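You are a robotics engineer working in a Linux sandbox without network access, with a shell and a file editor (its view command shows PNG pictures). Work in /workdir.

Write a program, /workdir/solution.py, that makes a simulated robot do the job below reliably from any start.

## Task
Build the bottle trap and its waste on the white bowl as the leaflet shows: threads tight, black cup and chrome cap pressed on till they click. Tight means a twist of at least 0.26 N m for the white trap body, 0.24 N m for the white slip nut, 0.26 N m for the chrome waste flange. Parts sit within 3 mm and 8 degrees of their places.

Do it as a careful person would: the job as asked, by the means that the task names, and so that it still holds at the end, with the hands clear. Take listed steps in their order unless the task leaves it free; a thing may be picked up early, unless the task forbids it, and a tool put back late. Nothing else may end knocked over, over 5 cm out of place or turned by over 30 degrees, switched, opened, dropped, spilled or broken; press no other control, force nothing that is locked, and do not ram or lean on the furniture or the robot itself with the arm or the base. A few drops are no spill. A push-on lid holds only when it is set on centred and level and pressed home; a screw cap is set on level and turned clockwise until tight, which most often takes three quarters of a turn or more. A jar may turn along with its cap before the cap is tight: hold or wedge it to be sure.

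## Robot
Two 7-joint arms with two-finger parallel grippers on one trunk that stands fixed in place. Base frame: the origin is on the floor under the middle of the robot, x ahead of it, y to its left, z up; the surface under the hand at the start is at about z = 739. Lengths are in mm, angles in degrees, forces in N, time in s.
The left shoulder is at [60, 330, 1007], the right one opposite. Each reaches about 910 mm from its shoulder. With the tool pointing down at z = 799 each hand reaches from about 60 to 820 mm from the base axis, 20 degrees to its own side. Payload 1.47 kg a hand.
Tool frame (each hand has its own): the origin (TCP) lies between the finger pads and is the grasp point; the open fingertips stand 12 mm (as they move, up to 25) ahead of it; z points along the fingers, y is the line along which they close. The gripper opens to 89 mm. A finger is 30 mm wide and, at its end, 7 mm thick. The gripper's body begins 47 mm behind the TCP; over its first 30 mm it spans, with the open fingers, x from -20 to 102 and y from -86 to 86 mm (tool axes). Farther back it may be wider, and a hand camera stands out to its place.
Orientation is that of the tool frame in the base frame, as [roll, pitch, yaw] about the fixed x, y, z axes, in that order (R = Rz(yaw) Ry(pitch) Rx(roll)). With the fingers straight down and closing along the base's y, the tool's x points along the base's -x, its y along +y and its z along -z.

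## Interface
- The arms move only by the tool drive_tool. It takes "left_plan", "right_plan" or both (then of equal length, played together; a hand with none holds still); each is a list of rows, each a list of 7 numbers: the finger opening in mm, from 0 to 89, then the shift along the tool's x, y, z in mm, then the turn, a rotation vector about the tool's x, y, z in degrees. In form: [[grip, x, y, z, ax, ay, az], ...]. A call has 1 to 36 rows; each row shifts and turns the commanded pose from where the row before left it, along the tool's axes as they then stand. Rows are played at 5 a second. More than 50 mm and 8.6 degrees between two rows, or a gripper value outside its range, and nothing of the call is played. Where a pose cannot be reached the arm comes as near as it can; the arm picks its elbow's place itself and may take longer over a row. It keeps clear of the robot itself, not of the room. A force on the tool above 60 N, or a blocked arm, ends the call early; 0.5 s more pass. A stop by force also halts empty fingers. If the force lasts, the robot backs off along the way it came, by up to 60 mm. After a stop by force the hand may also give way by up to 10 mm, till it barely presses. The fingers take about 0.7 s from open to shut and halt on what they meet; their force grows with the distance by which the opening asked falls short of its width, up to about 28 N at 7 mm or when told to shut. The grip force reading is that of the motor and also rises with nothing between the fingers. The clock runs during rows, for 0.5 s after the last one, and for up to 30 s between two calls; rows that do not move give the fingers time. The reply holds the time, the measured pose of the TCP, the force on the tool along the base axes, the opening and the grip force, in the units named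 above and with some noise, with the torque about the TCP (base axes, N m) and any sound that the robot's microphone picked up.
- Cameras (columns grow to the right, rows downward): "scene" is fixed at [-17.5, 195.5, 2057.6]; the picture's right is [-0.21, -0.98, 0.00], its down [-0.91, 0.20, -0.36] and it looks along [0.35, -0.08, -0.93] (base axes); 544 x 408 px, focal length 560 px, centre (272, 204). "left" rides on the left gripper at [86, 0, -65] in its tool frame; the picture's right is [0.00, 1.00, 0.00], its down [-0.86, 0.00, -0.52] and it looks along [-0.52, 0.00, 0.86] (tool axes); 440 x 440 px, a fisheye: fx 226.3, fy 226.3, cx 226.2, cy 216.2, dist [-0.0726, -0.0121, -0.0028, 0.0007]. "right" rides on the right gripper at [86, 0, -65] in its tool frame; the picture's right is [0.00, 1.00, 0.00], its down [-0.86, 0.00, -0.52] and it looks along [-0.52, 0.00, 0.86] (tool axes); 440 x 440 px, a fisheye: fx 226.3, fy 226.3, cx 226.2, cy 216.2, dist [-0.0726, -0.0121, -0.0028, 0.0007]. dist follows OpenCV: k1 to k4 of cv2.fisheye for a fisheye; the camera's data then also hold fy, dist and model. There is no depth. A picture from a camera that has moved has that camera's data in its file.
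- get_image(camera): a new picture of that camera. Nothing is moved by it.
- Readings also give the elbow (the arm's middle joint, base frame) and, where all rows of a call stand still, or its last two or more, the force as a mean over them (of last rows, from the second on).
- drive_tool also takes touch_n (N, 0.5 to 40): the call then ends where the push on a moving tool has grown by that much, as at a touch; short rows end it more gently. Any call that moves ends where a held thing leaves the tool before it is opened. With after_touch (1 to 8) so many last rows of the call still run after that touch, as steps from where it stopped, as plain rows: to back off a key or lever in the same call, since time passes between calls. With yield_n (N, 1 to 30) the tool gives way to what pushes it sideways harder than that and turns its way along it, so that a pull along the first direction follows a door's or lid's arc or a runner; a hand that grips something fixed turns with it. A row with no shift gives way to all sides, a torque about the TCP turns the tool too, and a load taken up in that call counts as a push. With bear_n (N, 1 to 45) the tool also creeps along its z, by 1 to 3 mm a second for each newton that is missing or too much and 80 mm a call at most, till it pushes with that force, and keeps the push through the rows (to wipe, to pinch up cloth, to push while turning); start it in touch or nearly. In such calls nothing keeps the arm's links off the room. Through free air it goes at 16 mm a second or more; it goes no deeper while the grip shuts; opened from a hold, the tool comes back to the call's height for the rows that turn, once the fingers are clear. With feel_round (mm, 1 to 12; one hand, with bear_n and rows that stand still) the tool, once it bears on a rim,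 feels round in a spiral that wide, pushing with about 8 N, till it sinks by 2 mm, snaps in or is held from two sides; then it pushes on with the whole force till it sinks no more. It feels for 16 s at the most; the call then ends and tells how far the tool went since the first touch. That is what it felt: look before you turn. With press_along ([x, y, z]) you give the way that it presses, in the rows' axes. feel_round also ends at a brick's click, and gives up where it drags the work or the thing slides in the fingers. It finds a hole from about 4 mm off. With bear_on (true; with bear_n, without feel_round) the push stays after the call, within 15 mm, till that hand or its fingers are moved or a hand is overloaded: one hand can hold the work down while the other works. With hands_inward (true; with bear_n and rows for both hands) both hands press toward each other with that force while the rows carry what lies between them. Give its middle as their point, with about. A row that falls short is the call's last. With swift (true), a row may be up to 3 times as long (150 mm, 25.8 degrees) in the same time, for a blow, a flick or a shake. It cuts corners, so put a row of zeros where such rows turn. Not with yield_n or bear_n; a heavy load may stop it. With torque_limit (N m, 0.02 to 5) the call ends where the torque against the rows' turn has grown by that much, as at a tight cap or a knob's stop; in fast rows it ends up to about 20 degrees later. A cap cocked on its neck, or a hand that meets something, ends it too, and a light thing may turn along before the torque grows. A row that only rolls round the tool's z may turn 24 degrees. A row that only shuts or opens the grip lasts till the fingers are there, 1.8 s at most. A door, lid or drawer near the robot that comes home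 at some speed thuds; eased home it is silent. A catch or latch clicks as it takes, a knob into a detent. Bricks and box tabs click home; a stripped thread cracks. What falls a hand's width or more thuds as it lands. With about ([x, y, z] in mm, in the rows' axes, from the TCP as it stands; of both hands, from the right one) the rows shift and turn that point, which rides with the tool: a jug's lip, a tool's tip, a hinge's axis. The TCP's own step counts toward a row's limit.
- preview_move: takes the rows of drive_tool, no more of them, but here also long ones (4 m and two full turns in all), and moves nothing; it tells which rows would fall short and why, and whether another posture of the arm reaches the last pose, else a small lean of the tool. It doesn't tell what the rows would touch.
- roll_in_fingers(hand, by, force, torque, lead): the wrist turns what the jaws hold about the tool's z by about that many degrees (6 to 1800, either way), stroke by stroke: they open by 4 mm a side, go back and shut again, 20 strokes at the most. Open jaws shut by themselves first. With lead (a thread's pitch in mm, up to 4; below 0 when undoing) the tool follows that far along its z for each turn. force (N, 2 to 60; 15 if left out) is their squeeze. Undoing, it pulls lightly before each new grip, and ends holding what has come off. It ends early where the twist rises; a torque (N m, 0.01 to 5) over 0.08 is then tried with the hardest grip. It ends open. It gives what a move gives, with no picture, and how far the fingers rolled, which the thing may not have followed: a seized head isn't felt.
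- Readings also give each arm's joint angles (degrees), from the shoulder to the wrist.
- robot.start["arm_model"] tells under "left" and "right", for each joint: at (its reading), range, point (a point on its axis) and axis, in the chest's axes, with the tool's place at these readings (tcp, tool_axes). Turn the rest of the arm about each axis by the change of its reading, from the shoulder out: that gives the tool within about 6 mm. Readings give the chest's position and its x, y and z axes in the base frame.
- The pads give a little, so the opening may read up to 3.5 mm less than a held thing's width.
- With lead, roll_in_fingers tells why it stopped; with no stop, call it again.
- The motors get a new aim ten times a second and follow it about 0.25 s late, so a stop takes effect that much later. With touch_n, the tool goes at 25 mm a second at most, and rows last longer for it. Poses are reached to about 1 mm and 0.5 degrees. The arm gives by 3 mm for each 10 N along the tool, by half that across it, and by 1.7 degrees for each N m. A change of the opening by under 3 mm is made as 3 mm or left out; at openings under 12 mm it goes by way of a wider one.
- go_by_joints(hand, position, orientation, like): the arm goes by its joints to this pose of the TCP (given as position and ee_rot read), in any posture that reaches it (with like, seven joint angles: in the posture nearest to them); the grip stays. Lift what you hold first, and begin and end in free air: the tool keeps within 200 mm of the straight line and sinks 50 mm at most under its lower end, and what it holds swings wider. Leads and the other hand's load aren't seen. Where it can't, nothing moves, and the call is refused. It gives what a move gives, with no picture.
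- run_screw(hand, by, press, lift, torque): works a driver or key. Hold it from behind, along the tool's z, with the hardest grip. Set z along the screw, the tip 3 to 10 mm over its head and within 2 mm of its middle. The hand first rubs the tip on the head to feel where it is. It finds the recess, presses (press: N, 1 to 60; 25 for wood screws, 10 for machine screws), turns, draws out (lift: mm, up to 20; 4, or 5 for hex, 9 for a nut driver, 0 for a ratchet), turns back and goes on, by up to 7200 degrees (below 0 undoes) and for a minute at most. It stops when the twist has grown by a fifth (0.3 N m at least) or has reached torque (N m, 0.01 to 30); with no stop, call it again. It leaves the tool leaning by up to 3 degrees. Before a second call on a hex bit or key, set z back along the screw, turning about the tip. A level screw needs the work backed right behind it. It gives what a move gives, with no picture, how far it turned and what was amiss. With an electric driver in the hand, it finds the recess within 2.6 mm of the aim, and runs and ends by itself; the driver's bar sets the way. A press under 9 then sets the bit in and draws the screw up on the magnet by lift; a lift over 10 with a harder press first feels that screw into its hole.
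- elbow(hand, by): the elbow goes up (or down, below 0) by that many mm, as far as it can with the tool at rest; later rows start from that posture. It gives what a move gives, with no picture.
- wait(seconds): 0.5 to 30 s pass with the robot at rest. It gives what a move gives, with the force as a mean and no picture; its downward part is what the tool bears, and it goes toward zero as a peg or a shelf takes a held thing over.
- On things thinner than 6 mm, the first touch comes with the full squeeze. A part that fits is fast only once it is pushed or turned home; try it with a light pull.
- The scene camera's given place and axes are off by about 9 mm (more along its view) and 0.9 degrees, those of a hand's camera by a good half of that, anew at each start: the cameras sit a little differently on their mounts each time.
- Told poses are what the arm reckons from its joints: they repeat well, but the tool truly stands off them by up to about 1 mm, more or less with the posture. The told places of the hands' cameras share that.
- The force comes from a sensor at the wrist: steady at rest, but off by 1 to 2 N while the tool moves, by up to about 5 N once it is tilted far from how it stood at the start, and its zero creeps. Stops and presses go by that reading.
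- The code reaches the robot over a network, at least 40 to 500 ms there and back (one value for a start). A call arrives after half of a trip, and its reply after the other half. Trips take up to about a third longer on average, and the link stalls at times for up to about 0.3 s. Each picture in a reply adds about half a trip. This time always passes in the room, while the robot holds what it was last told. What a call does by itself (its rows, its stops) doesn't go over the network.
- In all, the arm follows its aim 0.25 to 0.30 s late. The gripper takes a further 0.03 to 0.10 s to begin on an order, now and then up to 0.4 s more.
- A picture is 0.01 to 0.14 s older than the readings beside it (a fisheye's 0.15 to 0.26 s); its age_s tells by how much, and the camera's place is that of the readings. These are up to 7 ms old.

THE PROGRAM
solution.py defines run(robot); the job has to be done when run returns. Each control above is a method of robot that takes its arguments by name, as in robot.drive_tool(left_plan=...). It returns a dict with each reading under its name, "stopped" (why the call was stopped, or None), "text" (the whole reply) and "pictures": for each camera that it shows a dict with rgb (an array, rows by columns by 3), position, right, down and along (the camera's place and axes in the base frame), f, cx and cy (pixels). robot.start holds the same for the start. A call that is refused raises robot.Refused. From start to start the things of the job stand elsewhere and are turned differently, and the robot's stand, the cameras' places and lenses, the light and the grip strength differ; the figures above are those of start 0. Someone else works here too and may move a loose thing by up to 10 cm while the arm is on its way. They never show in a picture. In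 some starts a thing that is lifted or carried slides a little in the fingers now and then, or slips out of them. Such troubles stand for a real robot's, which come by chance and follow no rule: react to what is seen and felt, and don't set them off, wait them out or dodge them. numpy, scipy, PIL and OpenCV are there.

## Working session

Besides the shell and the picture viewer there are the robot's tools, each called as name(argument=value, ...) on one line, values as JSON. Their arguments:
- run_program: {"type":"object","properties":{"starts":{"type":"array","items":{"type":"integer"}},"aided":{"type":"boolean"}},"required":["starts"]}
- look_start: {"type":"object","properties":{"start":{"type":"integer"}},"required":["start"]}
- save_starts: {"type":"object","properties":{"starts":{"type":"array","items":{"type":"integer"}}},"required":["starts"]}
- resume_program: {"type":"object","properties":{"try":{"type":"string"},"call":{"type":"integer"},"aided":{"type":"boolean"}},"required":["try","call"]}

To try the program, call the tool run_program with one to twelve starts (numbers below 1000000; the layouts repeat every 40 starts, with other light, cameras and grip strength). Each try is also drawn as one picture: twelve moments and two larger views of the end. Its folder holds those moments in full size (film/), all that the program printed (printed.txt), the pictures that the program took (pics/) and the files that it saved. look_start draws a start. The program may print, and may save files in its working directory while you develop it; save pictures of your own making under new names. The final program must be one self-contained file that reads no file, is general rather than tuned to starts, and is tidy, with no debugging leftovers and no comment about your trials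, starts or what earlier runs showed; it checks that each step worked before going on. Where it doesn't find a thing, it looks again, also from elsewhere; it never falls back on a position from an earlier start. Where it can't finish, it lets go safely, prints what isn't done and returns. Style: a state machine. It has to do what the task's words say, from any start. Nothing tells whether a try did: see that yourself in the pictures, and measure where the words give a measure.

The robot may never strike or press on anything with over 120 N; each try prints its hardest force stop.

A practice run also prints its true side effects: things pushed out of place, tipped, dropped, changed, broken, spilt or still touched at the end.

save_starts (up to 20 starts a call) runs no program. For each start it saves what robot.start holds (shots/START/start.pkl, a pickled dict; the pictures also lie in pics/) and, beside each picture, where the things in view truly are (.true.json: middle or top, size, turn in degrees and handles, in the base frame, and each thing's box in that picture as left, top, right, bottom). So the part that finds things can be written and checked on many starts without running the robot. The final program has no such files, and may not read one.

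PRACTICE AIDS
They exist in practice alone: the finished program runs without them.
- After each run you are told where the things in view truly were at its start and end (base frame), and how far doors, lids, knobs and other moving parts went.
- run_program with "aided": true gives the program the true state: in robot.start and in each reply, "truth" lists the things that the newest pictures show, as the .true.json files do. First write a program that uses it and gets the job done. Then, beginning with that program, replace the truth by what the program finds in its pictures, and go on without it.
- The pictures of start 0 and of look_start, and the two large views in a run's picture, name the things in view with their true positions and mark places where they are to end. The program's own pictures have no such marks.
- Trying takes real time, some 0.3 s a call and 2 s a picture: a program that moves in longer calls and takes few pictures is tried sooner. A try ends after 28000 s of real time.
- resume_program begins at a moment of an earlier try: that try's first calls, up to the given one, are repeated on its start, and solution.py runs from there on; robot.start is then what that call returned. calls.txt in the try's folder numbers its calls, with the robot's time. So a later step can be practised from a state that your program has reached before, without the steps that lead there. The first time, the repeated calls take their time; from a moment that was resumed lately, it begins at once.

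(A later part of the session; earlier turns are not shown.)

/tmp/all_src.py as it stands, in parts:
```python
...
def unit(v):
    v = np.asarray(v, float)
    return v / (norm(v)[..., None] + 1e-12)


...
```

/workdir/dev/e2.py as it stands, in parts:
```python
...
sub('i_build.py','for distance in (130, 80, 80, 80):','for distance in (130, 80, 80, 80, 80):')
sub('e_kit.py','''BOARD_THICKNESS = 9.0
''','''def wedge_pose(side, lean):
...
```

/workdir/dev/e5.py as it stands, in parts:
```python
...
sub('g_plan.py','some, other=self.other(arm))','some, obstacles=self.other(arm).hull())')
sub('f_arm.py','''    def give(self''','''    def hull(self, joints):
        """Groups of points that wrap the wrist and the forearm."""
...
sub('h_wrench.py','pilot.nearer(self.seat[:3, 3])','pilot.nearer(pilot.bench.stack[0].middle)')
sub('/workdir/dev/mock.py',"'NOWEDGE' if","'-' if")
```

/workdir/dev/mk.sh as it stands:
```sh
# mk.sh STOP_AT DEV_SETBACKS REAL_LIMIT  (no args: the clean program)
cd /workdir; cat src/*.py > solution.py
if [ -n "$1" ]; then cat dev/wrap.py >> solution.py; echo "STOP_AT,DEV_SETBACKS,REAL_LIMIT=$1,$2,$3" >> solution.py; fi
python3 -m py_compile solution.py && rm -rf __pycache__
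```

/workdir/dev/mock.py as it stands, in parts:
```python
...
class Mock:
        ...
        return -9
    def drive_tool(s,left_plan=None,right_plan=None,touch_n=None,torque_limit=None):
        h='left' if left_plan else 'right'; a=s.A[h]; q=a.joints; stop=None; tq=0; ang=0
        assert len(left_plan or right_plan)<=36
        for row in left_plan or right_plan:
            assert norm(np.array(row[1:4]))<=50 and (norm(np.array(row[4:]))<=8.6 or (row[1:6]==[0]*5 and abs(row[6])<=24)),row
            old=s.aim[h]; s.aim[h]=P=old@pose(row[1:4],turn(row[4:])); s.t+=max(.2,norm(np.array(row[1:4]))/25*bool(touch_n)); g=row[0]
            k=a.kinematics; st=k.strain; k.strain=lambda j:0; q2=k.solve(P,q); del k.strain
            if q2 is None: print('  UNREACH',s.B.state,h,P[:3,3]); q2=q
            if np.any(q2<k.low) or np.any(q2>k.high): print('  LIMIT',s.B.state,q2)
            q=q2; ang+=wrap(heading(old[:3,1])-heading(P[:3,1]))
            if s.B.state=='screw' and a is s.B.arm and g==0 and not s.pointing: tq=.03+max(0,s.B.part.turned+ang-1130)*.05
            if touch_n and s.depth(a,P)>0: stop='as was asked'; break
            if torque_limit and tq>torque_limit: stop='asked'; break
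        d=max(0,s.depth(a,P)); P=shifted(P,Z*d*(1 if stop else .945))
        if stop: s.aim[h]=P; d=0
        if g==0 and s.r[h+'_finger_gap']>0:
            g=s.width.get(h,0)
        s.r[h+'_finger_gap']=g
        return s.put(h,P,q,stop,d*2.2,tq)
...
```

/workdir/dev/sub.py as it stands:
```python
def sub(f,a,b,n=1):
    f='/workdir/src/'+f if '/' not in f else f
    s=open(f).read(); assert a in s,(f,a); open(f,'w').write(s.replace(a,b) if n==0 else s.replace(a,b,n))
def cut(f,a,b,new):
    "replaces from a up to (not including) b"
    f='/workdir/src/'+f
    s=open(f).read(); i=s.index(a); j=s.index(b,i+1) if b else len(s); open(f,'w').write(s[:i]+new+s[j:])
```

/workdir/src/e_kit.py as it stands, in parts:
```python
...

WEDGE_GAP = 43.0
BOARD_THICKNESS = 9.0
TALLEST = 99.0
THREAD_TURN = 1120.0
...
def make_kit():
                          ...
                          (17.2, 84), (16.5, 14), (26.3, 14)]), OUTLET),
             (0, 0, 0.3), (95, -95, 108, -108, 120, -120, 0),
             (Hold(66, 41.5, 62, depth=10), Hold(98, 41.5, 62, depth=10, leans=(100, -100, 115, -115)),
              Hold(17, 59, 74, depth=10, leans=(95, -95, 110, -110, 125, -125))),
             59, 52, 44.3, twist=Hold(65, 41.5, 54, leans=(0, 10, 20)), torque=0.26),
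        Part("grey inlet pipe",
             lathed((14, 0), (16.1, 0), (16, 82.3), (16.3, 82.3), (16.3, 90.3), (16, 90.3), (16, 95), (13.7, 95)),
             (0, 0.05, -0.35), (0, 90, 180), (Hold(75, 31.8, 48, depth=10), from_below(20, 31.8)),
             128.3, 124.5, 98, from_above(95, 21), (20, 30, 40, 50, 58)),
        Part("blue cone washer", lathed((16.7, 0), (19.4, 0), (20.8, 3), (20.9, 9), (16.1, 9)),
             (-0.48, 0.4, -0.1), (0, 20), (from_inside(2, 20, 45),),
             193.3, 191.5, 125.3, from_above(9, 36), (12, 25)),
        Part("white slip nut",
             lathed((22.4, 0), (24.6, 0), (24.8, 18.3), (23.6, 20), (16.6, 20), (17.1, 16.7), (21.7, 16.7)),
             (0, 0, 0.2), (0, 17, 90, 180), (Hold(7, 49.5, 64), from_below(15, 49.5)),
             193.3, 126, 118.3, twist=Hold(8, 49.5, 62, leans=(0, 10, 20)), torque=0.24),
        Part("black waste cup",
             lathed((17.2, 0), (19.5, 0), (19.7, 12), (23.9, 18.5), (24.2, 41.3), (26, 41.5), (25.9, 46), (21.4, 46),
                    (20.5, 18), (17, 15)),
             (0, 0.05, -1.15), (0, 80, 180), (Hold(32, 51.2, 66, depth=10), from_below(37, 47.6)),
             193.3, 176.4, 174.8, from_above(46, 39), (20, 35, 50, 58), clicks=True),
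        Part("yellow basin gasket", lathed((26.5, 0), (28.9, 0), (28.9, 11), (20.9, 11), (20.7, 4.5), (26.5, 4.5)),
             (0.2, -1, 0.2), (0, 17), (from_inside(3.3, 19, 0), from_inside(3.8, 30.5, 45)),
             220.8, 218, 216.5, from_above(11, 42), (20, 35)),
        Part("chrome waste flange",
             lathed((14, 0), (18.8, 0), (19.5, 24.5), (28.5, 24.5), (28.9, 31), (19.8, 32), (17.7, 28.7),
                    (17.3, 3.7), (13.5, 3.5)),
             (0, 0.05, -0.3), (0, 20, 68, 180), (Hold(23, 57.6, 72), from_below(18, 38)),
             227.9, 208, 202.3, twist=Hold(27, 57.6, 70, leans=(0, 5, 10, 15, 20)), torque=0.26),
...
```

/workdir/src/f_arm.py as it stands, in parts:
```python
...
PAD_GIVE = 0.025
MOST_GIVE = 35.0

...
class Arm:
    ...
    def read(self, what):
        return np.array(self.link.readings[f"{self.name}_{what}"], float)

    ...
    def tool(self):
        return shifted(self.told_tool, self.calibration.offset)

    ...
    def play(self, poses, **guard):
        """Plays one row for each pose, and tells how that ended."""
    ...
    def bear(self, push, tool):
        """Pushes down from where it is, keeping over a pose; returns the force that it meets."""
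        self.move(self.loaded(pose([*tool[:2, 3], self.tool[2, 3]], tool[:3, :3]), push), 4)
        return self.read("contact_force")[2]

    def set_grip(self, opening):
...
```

run_program(starts=[3,6,1,31], aided=true)

```text
start 3: the program ran to its end; ended at 108 s after 58 calls; force stops 0; side effects: none; picture: runs/023_start3/film.png
truly, at the start (base frame, mm): green bowl seal middle [464.0, 68.0, 754.0], turned -171.0 degrees; grey inlet pipe middle [691.0, 184.0, 799.0], turned -83.0 degrees; blue cone washer middle [691.0, 265.0, 756.0], turned 22.0 degrees; yellow basin gasket middle [513.0, -148.0, 757.0], turned 73.0 degrees; teal hair catcher middle [627.0, -225.0, 774.0], turned -175.0 degrees; white trap body middle [694.0, 417.0, 770.0], turned 144.0 degrees; white slip nut middle [505.0, 173.0, 762.0], turned -76.0 degrees; black waste cup middle [742.0, -4.0, 775.0], turned -12.0 degrees; chrome waste flange middle [540.0, -56.0, 768.0], turned 0.0 degrees; chrome waste cap middle [650.0, -118.0, 761.0], turned -87.0 degrees; trap parts board middle [626.0, 60.0, 755.0], turned -83.0 degrees; white trap bowl middle [670.0, 65.0, 780.0], turned -83.0 degrees
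truly, at the end (base frame, mm): green bowl seal middle [465.0, 68.0, 754.0], turned -171.0 degrees; grey inlet pipe middle [692.0, 184.0, 799.0], turned -83.0 degrees; blue cone washer middle [691.0, 265.0, 756.0], turned 22.0 degrees; yellow basin gasket middle [513.0, -148.0, 757.0], turned 73.0 degrees; teal hair catcher middle [627.0, -225.0, 774.0], turned -175.0 degrees; white trap body middle [694.0, 417.0, 770.0], turned 145.0 degrees; white slip nut middle [506.0, 173.0, 762.0], turned -76.0 degrees; black waste cup middle [743.0, -4.0, 775.0], turned -12.0 degrees; chrome waste flange middle [540.0, -56.0, 768.0], turned 0.0 degrees; chrome waste cap middle [651.0, -118.0, 761.0], turned -87.0 degrees; white trap bowl middle [682.0, 75.0, 796.0], turned -83.0 degrees; trap parts board middle [626.0, 60.0, 755.0], turned -83.0 degrees; trap leaflet middle [911.0, 71.0, 875.0], turned -84.0 degrees
exp built 0 t=108 real=226

start 6: the program ran to its end; ended at 91 s after 52 calls; force stops 0; side effects: tr bowl is still touched; picture: runs/023_start6/film.png
truly, at the start (base frame, mm): green bowl seal middle [442.0, 75.0, 753.0], turned -4.0 degrees; grey inlet pipe middle [670.0, -94.0, 798.0], turned 85.0 degrees; blue cone washer middle [569.0, 260.0, 755.0], turned 144.0 degrees; yellow basin gasket middle [476.0, -18.0, 756.0], turned 66.0 degrees; teal hair catcher middle [466.0, -173.0, 773.0], turned -11.0 degrees; white trap body middle [770.0, 290.0, 773.0], turned 9.0 degrees; white slip nut middle [447.0, 152.0, 758.0], turned -115.0 degrees; black waste cup middle [504.0, -352.0, 765.0], turned -117.0 degrees; chrome waste flange middle [467.0, -250.0, 767.0], turned 31.0 degrees; chrome waste cap middle [584.0, -168.0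, 760.0], turned 132.0 degrees; trap parts board middle [595.0, 32.0, 754.0], turned -96.0 degrees; white trap bowl middle [640.0, 28.0, 779.0], turned -96.0 degrees
truly, at the end (base frame, mm): green bowl seal middle [443.0, 75.0, 753.0], turned -4.0 degrees; grey inlet pipe middle [670.0, -95.0, 798.0], turned 85.0 degrees; blue cone washer middle [569.0, 259.0, 755.0], turned 144.0 degrees; yellow basin gasket middle [476.0, -18.0, 756.0], turned 66.0 degrees; teal hair catcher middle [467.0, -173.0, 773.0], turned -11.0 degrees; white trap body middle [770.0, 290.0, 773.0], turned 9.0 degrees; white slip nut middle [447.0, 152.0, 758.0], turned -115.0 degrees; black waste cup middle [504.0, -352.0, 765.0], turned -117.0 degrees; chrome waste flange middle [467.0, -250.0, 767.0], turned 31.0 degrees; chrome waste cap middle [584.0, -168.0, 760.0], turned 132.0 degrees; white trap bowl middle [632.0, 20.0, 795.0], turned -91.0 degrees; trap parts board middle [595.0, 32.0, 754.0], turned -96.0 degrees; trap leaflet middle [898.0, -72.0, 875.0], turned -90.0 degrees
setbacks built 0 t=91 real=177 calibrate(-)@52: the left arm didn't get there: stopped in row 1 (left hand): the arm was blocked (hand on something outside); the commanded pose is n

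start 1: the program ran to its end; ended at 110 s after 59 calls; force stops 0; side effects: none; picture: runs/023_start1/film.png
truly, at the start (base frame, mm): green bowl seal middle [415.0, 185.0, 751.0], turned 149.0 degrees; grey inlet pipe middle [513.0, 217.0, 794.0], turned -176.0 degrees; blue cone washer middle [379.0, 317.0, 751.0], turned 69.0 degrees; yellow basin gasket middle [626.0, -175.0, 752.0], turned 158.0 degrees; teal hair catcher middle [486.0, -105.0, 768.0], turned 87.0 degrees; white trap body middle [489.0, 410.0, 769.0], turned 95.0 degrees; white slip nut middle [439.0, 82.0, 756.0], turned 150.0 degrees; black waste cup middle [485.0, -221.0, 769.0], turned -11.0 degrees; chrome waste flange middle [387.0, -44.0, 762.0], turned -13.0 degrees; chrome waste cap middle [387.0, -199.0, 756.0], turned 79.0 degrees; white trap bowl middle [536.0, 88.0, 774.0], turned -89.0 degrees; trap parts board middle [491.0, 88.0, 750.0], turned -89.0 degrees; trap leaflet middle [816.0, 55.0, 870.0], turned -82.0 degrees
truly, at the end (base frame, mm): green bowl seal middle [416.0, 185.0, 751.0], turned 149.0 degrees; grey inlet pipe middle [513.0, 217.0, 794.0], turned -176.0 degrees; blue cone washer middle [379.0, 316.0, 751.0], turned 69.0 degrees; yellow basin gasket middle [626.0, -175.0, 752.0], turned 158.0 degrees; teal hair catcher middle [487.0, -105.0, 768.0], turned 87.0 degrees; white trap body middle [489.0, 410.0, 769.0], turned 95.0 degrees; white slip nut middle [439.0, 81.0, 756.0], turned 150.0 degrees; black waste cup middle [486.0, -221.0, 769.0], turned -11.0 degrees; chrome waste flange middle [388.0, -44.0, 762.0], turned -13.0 degrees; chrome waste cap middle [387.0, -200.0, 756.0], turned 79.0 degrees; white trap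 bowl middle [563.0, 98.0, 790.0], turned -82.0 degrees; trap parts board middle [491.0, 87.0, 750.0], turned -89.0 degrees; trap leaflet middle [816.0, 55.0, 870.0], turned -82.0 degrees
exp built 0 t=110 real=240

start 31: the program ran to its end; ended at 95 s after 58 calls; force stops 0; side effects: none; picture: runs/023_start31/film.png
truly, at the start (base frame, mm): green bowl seal middle [735.0, 43.0, 756.0], turned 44.0 degrees; grey inlet pipe middle [623.0, 21.0, 799.0], turned -116.0 degrees; blue cone washer middle [527.0, 187.0, 756.0], turned -176.0 degrees; yellow basin gasket middle [751.0, -105.0, 757.0], turned -65.0 degrees; teal hair catcher middle [557.0, -187.0, 773.0], turned 73.0 degrees; white trap body middle [686.0, 312.0, 771.0], turned 37.0 degrees; white slip nut middle [481.0, -142.0, 761.0], turned 63.0 degrees; black waste cup middle [572.0, -431.0, 765.0], turned 120.0 degrees; chrome waste flange middle [630.0, -175.0, 767.0], turned 162.0 degrees; chrome waste cap middle [543.0, -320.0, 760.0], turned -34.0 degrees; trap parts board middle [615.0, -42.0, 755.0], turned -84.0 degrees; white trap bowl middle [660.0, -37.0, 779.0], turned -84.0 degrees
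truly, at the end (base frame, mm): green bowl seal middle [735.0, 42.0, 756.0], turned 44.0 degrees; grey inlet pipe middle [623.0, 21.0, 799.0], turned -116.0 degrees; blue cone washer middle [527.0, 187.0, 756.0], turned -176.0 degrees; yellow basin gasket middle [751.0, -105.0, 757.0], turned -65.0 degrees; teal hair catcher middle [557.0, -187.0, 773.0], turned 73.0 degrees; white trap body middle [686.0, 312.0, 771.0], turned 37.0 degrees; white slip nut middle [481.0, -142.0, 761.0], turned 63.0 degrees; black waste cup middle [572.0, -431.0, 765.0], turned 120.0 degrees; chrome waste flange middle [630.0, -175.0, 767.0], turned 162.0 degrees; chrome waste cap middle [543.0, -321.0, 760.0], turned -34.0 degrees; white trap bowl middle [661.0, -43.0, 787.0], turned -83.0 degrees; trap parts board middle [615.0, -42.0, 755.0], turned -84.0 degrees; trap leaflet middle [924.0, -3.0, 875.0], turned -89.0 degrees
exp built 0 t=95 real=183
```

```bash
cd /workdir && for r in 3 1 31 6; do echo R$r; grep -E "EXP|mount" runs/023_start$r/log.txt | cut -c1-420; done
```

```text
R3
   mount 0.90 [ 3.5  7.  -0.5] [0.5 0.4 0. ] true [670.0, 65.0, 780.0] z-3 yaw-83 t0 err [-1.   1.8  6.5] t0.0 yaw0
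EXP plain [-1.8 -1.3 -7.2] rot [-0.3 -0.   0.1] F [-3.3 -0.6 37.4] aim [ -7.8   5.5 -32.6] 
EXP wait [-1.7 -1.3 -7.2] rot [-0.3 -0.   0.2] F [-2.9 -0.7 37.3] aim [ -7.9   5.5 -32.6] ['left_mean force: [-3.04, -0.56, 37.35]', 'right_mean force: [-0.07, -0.27, 0.03]']
EXP bear_n from preload [ -4.1  -3.  -13.2] rot [-1.  -0.4  0.5] F [0.8 0.8 0.9] aim [ -5.5   7.2 -26.6] ['stopped in row 1 (left hand): the held thing left the tool; the commanded pose is now the measured one']
EXP wait [ -5.1  -3.4 -15.1] rot [-0.7 -0.3  0.6] F [1.  0.9 0.5] aim [ -4.5   7.6 -24.7] ['left_mean force: [0.75, 0.36, 1.47]', 'right_mean force: [0.1, -0.04, -0.06]']
EXP up [-4.7 -3.7 34.8] rot [-0.8 -0.2  0.6] F [ 0.2  0.1 -0.1] aim [0. 0. 0.] 
EXP touch [-0.1 -0.3 -1.5] rot [ 0.1 -0.  -0.2] F [ 0.  -0.3  0.2] aim [0. 0. 0.] 
EXP bear_n from touch [  7.5  -3.9 -37.3] rot [1.8 2.2 0.1] F [-13.1   5.8  44.2] aim [-7.6  3.6 35.8] ['left_mean force: [-8.33, 3.87, 29.15]', 'right_mean force: [-0.03, -0.12, 0.08]']
EXP wait [  8.4  -4.1 -37. ] rot [ 1.9  2.3 -0. ] F [-10.3   4.9  44.2] aim [-8.5  3.8 35.5] ['left_mean force: [-11.26, 5.23, 44.46]', 'right_mean force: [-0.02, -0.11, 0.06]']
EXP up [  1.2  -0.8 -24.1] rot [-0.1 -0.2 -0.3] F [-0.3  0.   0.7] aim [0. 0. 0.] 
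EXP plain [ -3.5  -2.7 -30.1] rot [ 0.3 -0.6  0.5] F [-2.8 -3.3 25.7] aim [ -6.5   7.  -23.1] 
EXP more [ -4.3  -2.9 -30.9] rot [ 0.4 -0.2  0.4] F [-6.5 -1.4 28.3] aim [ -5.7   7.1 -24.3] 
EXP more [ -4.2  -2.8 -31.1] rot [ 0.5 -0.1  0.4] F [-8.6 -0.5 31.2] aim [ -5.8   7.  -26.1] 
EXP more [ -3.8  -2.7 -31.1] rot [ 0.7 -0.1  0.4] F [-10.2   0.3  34. ] aim [ -6.2   6.8 -28.1] 
EXP more [ -3.6  -2.7 -31.1] rot [0.9 0.  0.4] F [-11.1   1.6  36.6] aim [ -6.5   6.8 -30.1] 
EXP more [ -3.1  -2.6 -31.2] rot [1.  0.  0.4] F [-12.5   2.4  39.2] aim [ -7.    6.6 -32. ] 
EXP more [ -2.5  -2.5 -31.4] rot [1.2 0.1 0.4] F [-12.7   2.5  41.4] aim [ -7.6   6.5 -33.8] 
EXP more [ -1.7  -2.2 -31.3] rot [1.3 0.  0.3] F [-13.1   3.2  43.2] aim [ -8.4   6.1 -35.9] 
EXP more [ -1.3  -2.1 -31.4] rot [1.6 0.1 0.3] F [-14.4   4.3  46.7] aim [ -8.9   5.9 -37.8] 
R1
   mount 0.91 [ 2.5 -1.2 -0.3] [ 0.  -0.   0.3] true [536.0, 88.0, 774.0] z-2 yaw-89 t0 err [-0.3  0.5  2. ] t0.0 yaw0
EXP plain [-1.6 -1.4 -3.4] rot [-0.   0.2  0.5] F [-3.3 -0.5 43.4] aim [ -9.7   7.1 -30.6] 
EXP wait [-1.9 -1.7 -3.3] rot [0.1 0.  0.4] F [-2.6 -1.4 41.4] aim [ -9.4   7.4 -30.7] ['left_mean force: [-3.89, -0.61, 44.47]', 'right_mean force: [0.04, -0.1, -0.09]']
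EXP bear_n from preload [-13.8  -7.  -21.2] rot [-1.3 -1.3  0.9] F [-1.1 -0.6  4.2] aim [  2.5  12.7 -12.8] ['left_mean force: [-4.83, -2.16, 42.03]', 'right_mean force: [0.03, -0.09, -0.11]', 'stopped in row 8 (left hand): the held thing left the tool; the commanded pose is now the measured one']
EXP wait [-12.6  -6.2 -19.2] rot [-1.3 -1.1  0.8] F [-0.1 -1.   4.4] aim [  1.3  11.9 -14.8] ['left_mean force: [-0.1, -1.12, 4.32]', 'right_mean force: [0.18, -0.02, -0.09]']
EXP up [-13.2  -5.2  28.4] rot [-1.3 -1.3  0.8] F [ 0.3  0.  -0.7] aim [0. 0. 0.] 
EXP touch [0.5 0.2 2.6] rot [-0.1  0.  -0.3] F [ 0.2 -0.2 -0.4] aim [0. 0. 0.] 
EXP bear_n from touch [  6.8  -2.8 -37.4] rot [ 1.8  1.9 -0.1] F [-14.9   8.4  45. ] aim [-6.3  3.  40. ] ['left_mean force: [-9.1, 4.37, 29.56]', 'right_mean force: [0.02, -0.36, 0.15]']
EXP wait [  6.8  -2.8 -37.4] rot [ 1.8  1.9 -0.1] F [-14.8   8.4  44.7] aim [-6.3  3.  40. ] ['left_mean force: [-14.86, 8.41, 44.84]', 'right_mean force: [0.09, -0.59, 0.22]']
EXP up [ 6.3 -2.9 10.8] rot [ 1.9  1.8 -0.1] F [ 0.2  0.1 -0.3] aim [0. 0. 0.] 
EXP plain [ -2.9   4.7 -38.6] rot [ 0.3 -0.5 -0.1] F [ 3.5  1.3 17.8] aim [ -8.9   1.2 -13.8] 
EXP more [ -2.8   4.6 -38.8] rot [ 0.5 -0.5 -0.3] F [ 1.5  3.2 22.1] aim [ -9.    1.2 -15.6] 
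EXP more [ -2.8   4.6 -38.9] rot [ 0.7 -0.5 -0.4] F [ 0.2  3.9 24.2] aim [ -9.    1.2 -17.5] 
EXP more [ -2.6   4.6 -39.1] rot [ 1.  -0.5 -0.5] F [-2.  5. 28.] aim [ -9.3   1.1 -19.3] 
EXP more [ -2.8   4.6 -39.5] rot [ 1.3 -0.4 -0.5] F [-2.3  5.  31. ] aim [ -9.1   1.1 -20.9] 
EXP more [ -2.6   4.5 -39.7] rot [ 1.5 -0.4 -0.6] F [-4.3  5.9 34.8] aim [ -9.3   1.1 -22.7] 
EXP more [ -2.4   4.4 -39.8] rot [ 1.8 -0.4 -0.7] F [-6.4  6.7 38.5] aim [ -9.5   1.2 -24.6] 
EXP more [ -1.4   3.3 -40.2] rot [ 2.  -0.4 -0.9] F [-5.6  6.3 40.8] aim [-10.6   2.2 -26.2] 
EXP more [ -1.1   3.4 -40.3] rot [ 2.2 -0.4 -0.9] F [-7.4  6.7 43. ] aim [-10.9   2.1 -28.1] 
R31
   mount 0.86 [-0.5 -4.4  1.5] [ 0.2  0.5 -0.4] true [660.0, -37.0, 779.0] z-6 yaw-84 t0 err [-0.9  0.5  2.7] t0.0 yaw0
EXP plain [-0.1  0.5 -3.4] rot [0.1 0.1 0.1] F [ 1.4  0.9 34. ] aim [ -7.9   4.4 -32.6] 
EXP wait [-0.2  0.5 -3.4] rot [0.1 0.1 0.1] F [ 1.1  0.9 34.2] aim [ -7.8   4.4 -32.6] ['left_mean force: [1.29, 0.81, 34.02]', 'right_mean force: [0.02, 0.14, 0.17]']
EXP bear_n from preload [ -6.3  -8.5 -31.1] rot [ 0.2 -0.8  0.8] F [-0.9 -1.3  4.1] aim [-1.7 13.4 -4.9] ['left_mean force: [3.41, -6.5, 28.43]', 'right_mean force: [-0.07, 0.22, 0.16]', 'stopped in row 6 (left hand): the held thing left the tool; the commanded pose is now the measured one']
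EXP wait [ -6.5  -9.  -29.4] rot [ 0.  -0.5  0.8] F [-0.7 -0.8  4. ] aim [-1.5 13.9 -6.6] ['left_mean force: [-0.76, -0.7, 3.93]', 'right_mean force: [0.04, 0.15, 0.15]']
EXP up [-6.5 -8.2 16.9] rot [ 0.2 -0.7  0.8] F [0.  0.1 0.1] aim [0. 0. 0.] 
EXP touch [ 0.   0.6 -2. ] rot [-0.2 -0.2  0.1] F [-0.1  0.4  0.9] aim [0. 0. 0.] 
EXP bear_n from touch [ 2.3 -0.7 -2.5] rot [ 0.1  0.6 -0. ] F [-17.6  11.2  45.5] aim [-2.3  1.3  0.5] ['left_mean force: [-14.75, 9.34, 38.14]', 'right_mean force: [0.09, 0.17, 0.24]']
EXP wait [ 2.4 -0.8 -2.5] rot [ 0.1  0.6 -0. ] F [-17.6  11.3  45.3] aim [-2.4  1.4  0.5] ['left_mean force: [-17.57, 11.17, 45.49]', 'right_mean force: [0.15, 0.19, 0.24]']
EXP up [ 0.5  0.1 10.8] rot [ 0.  -0.2 -0. ] F [0.2 0.  0.2] aim [0. 0. 0.] 
EXP plain [ -5.4   9.4 -35.1] rot [ 1.5 -1.5 -0.1] F [1.8 4.4 3.2] aim [-2.6 -4.5 -0.7] 
EXP more [ -6.8   7.1 -35.4] rot [ 1.2 -1.5 -0.2] F [0.7 3.1 4.2] aim [-1.2 -2.2 -2.4] 
EXP more [ -6.4   7.1 -36.4] rot [ 1.1 -1.4 -0.2] F [0.5 3.3 5.3] aim [-1.6 -2.1 -3.4] 
EXP more [ -6.2   7.  -38. ] rot [ 1.1 -1.4 -0.2] F [0.8 3.4 5.2] aim [-1.7 -2.  -3.8] 
EXP more [ -5.9   7.3 -39.6] rot [ 1.  -1.3 -0.2] F [0.6 3.7 6.2] aim [-2.  -2.3 -4.2] 
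EXP more [ -5.    7.6 -39.7] rot [ 1.  -1.2 -0.3] F [0.2 4.4 7.5] aim [-2.9 -2.5 -6.1] 
EXP more [ -5.1   7.8 -40.3] rot [ 0.7 -1.3 -0.1] F [-0.4  5.2  9.9] aim [-2.7 -2.7 -7.5] 
EXP more [ -4.8   7.9 -40.5] rot [ 0.7 -1.3  0. ] F [-1.5  5.6 11.6] aim [-3.  -2.7 -9.3] 
EXP more [ -4.5   8.  -40.8] rot [ 0.6 -1.1 -0.1] F [-3.3  6.3 14.1] aim [ -3.3  -2.8 -11. ] 
R6
   mount 0.89 [ 1.6 -1.  -7.3] [-0.7 -0.4  0.2] true [640.0, 28.0, 779.0] z4 yaw-96 t0 err [ 0.4 -0.6 -0. ] t0.0 yaw0
EXP plain [0.1 0.2 0.3] rot [-0.1 -0.2 -0.4] F [-3.1  1.9 38. ] aim [ -9.5   4.7 -33.2] 
EXP wait [0.  0.2 0.3] rot [-0.1  0.  -0.3] F [-1.8  0.7 37.8] aim [ -9.4   4.7 -33.2] ['left_mean force: [-1.3, 0.66, 36.4]', 'right_mean force: [0.45, 0.11, -0.22]']
EXP bear_n from preload [ 0.1 -0.7 -4.1] rot [ 0.   0.1 -0.4] F [-2.9  1.8 41. ] aim [ -9.5   5.6 -28.8] ['left_mean force: [-4.74, 2.83, 43.52]', 'right_mean force: [0.27, 0.31, -0.06]']
EXP wait [ 0.3 -0.6 -2.7] rot [-0.4  0.2 -0.2] F [-1.7  0.6 39.5] aim [ -9.7   5.5 -30.2] ['left_mean force: [-1.84, 1.15, 41.48]', 'right_mean force: [0.22, 0.24, -0.16]']
EXP up [ 0.5 -0.5 47.4] rot [-0.3  0.1 -0.3] F [-0.3 -0.2 -0.2] aim [0. 0. 0.] 
EXP touch [ 0.4 -0.9  0.4] rot [-0.1  0.1  0.2] F [-0.8  0.8  2.6] aim [0. 0. 0.] 
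EXP bear_n from touch [  7.5  -2.9 -40.9] rot [0.2 2.3 0.5] F [-12.8   8.3  41.4] aim [-7.1  2.  41.3] ['left_mean force: [-9.11, 5.94, 29.59]', 'right_mean force: [0.24, 0.17, 0.02]']
EXP wait [  7.8  -3.3 -41.1] rot [0.2 2.5 0.5] F [-11.8   7.8  41.9] aim [-7.4  2.4 41.5] ['left_mean force: [-12.15, 8.06, 42.06]', 'right_mean force: [0.17, -0.03, 0.25]']
EXP up [  3.8   1.8 -25.6] rot [ 0.7 -0.3 -0.3] F [ 3.8  2.8 -1.1] aim [0. 0. 0.] 
EXP plain [-1.8 -2.9  7.7] rot [-1.7  0.5  0. ] F [ 1.8 -3.4 36.2] aim [ -7.5   7.7 -32.9] 
EXP more [-1.5 -2.6  7.6] rot [-1.8  0.6  0.1] F [ 1.6 -2.7 39.1] aim [ -7.8   7.4 -34.8] 
EXP more [-1.  -2.4  7.2] rot [-1.9  0.6  0.1] F [ 0.6 -1.  41.8] aim [ -8.3   7.1 -36.4] 
```

```bash
cd /workdir/dev && cat > e6.py <<'E'
from sub import *
sub('f_arm.py','MOST_GIVE = 35.0','MOST_GIVE = 38.0')
sub('f_arm.py','''        return self.read("contact_force")[2]
''','''        if push >= FULL_FORCE and self.read("contact_force")[2] < 43:
            along = unit(self.aim[:3, 3] - self.tool[:3, 3]) @ self.aim[:3, :3]
            self.play([self.aim] * 4, bear_n=45, press_along=along.tolist())
        return self.read("contact_force")[2]
''')
sub('e_kit.py','WEDGE_GAP = 43.0\n','WEDGE_GAP = 43.0\nFULL_FORCE = 60.0\n')
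sub('e_kit.py','(20, 35, 50, 58), clicks=True','(18, 28, 38, 46, 53, FULL_FORCE), clicks=True',0)
sub('e_kit.py','(20, 30, 40, 50, 58))','(20, 28, 36, 44, 52))')
sub('/workdir/dev/mock.py',"touch_n=None,torque_limit=None)","touch_n=None,torque_limit=None,**kw)")
E
PYTHONPATH=. python3 e6.py; cat /tmp/all.txt | cut -c1-200; cat /tmp/m1 /tmp/m2 | grep -c .;  cat /tmp/m1 /tmp/m2 | grep -E '!|FAIL|UNREACH|LIMIT'; sh mk.sh 12 6 6000
```

```text
15
```

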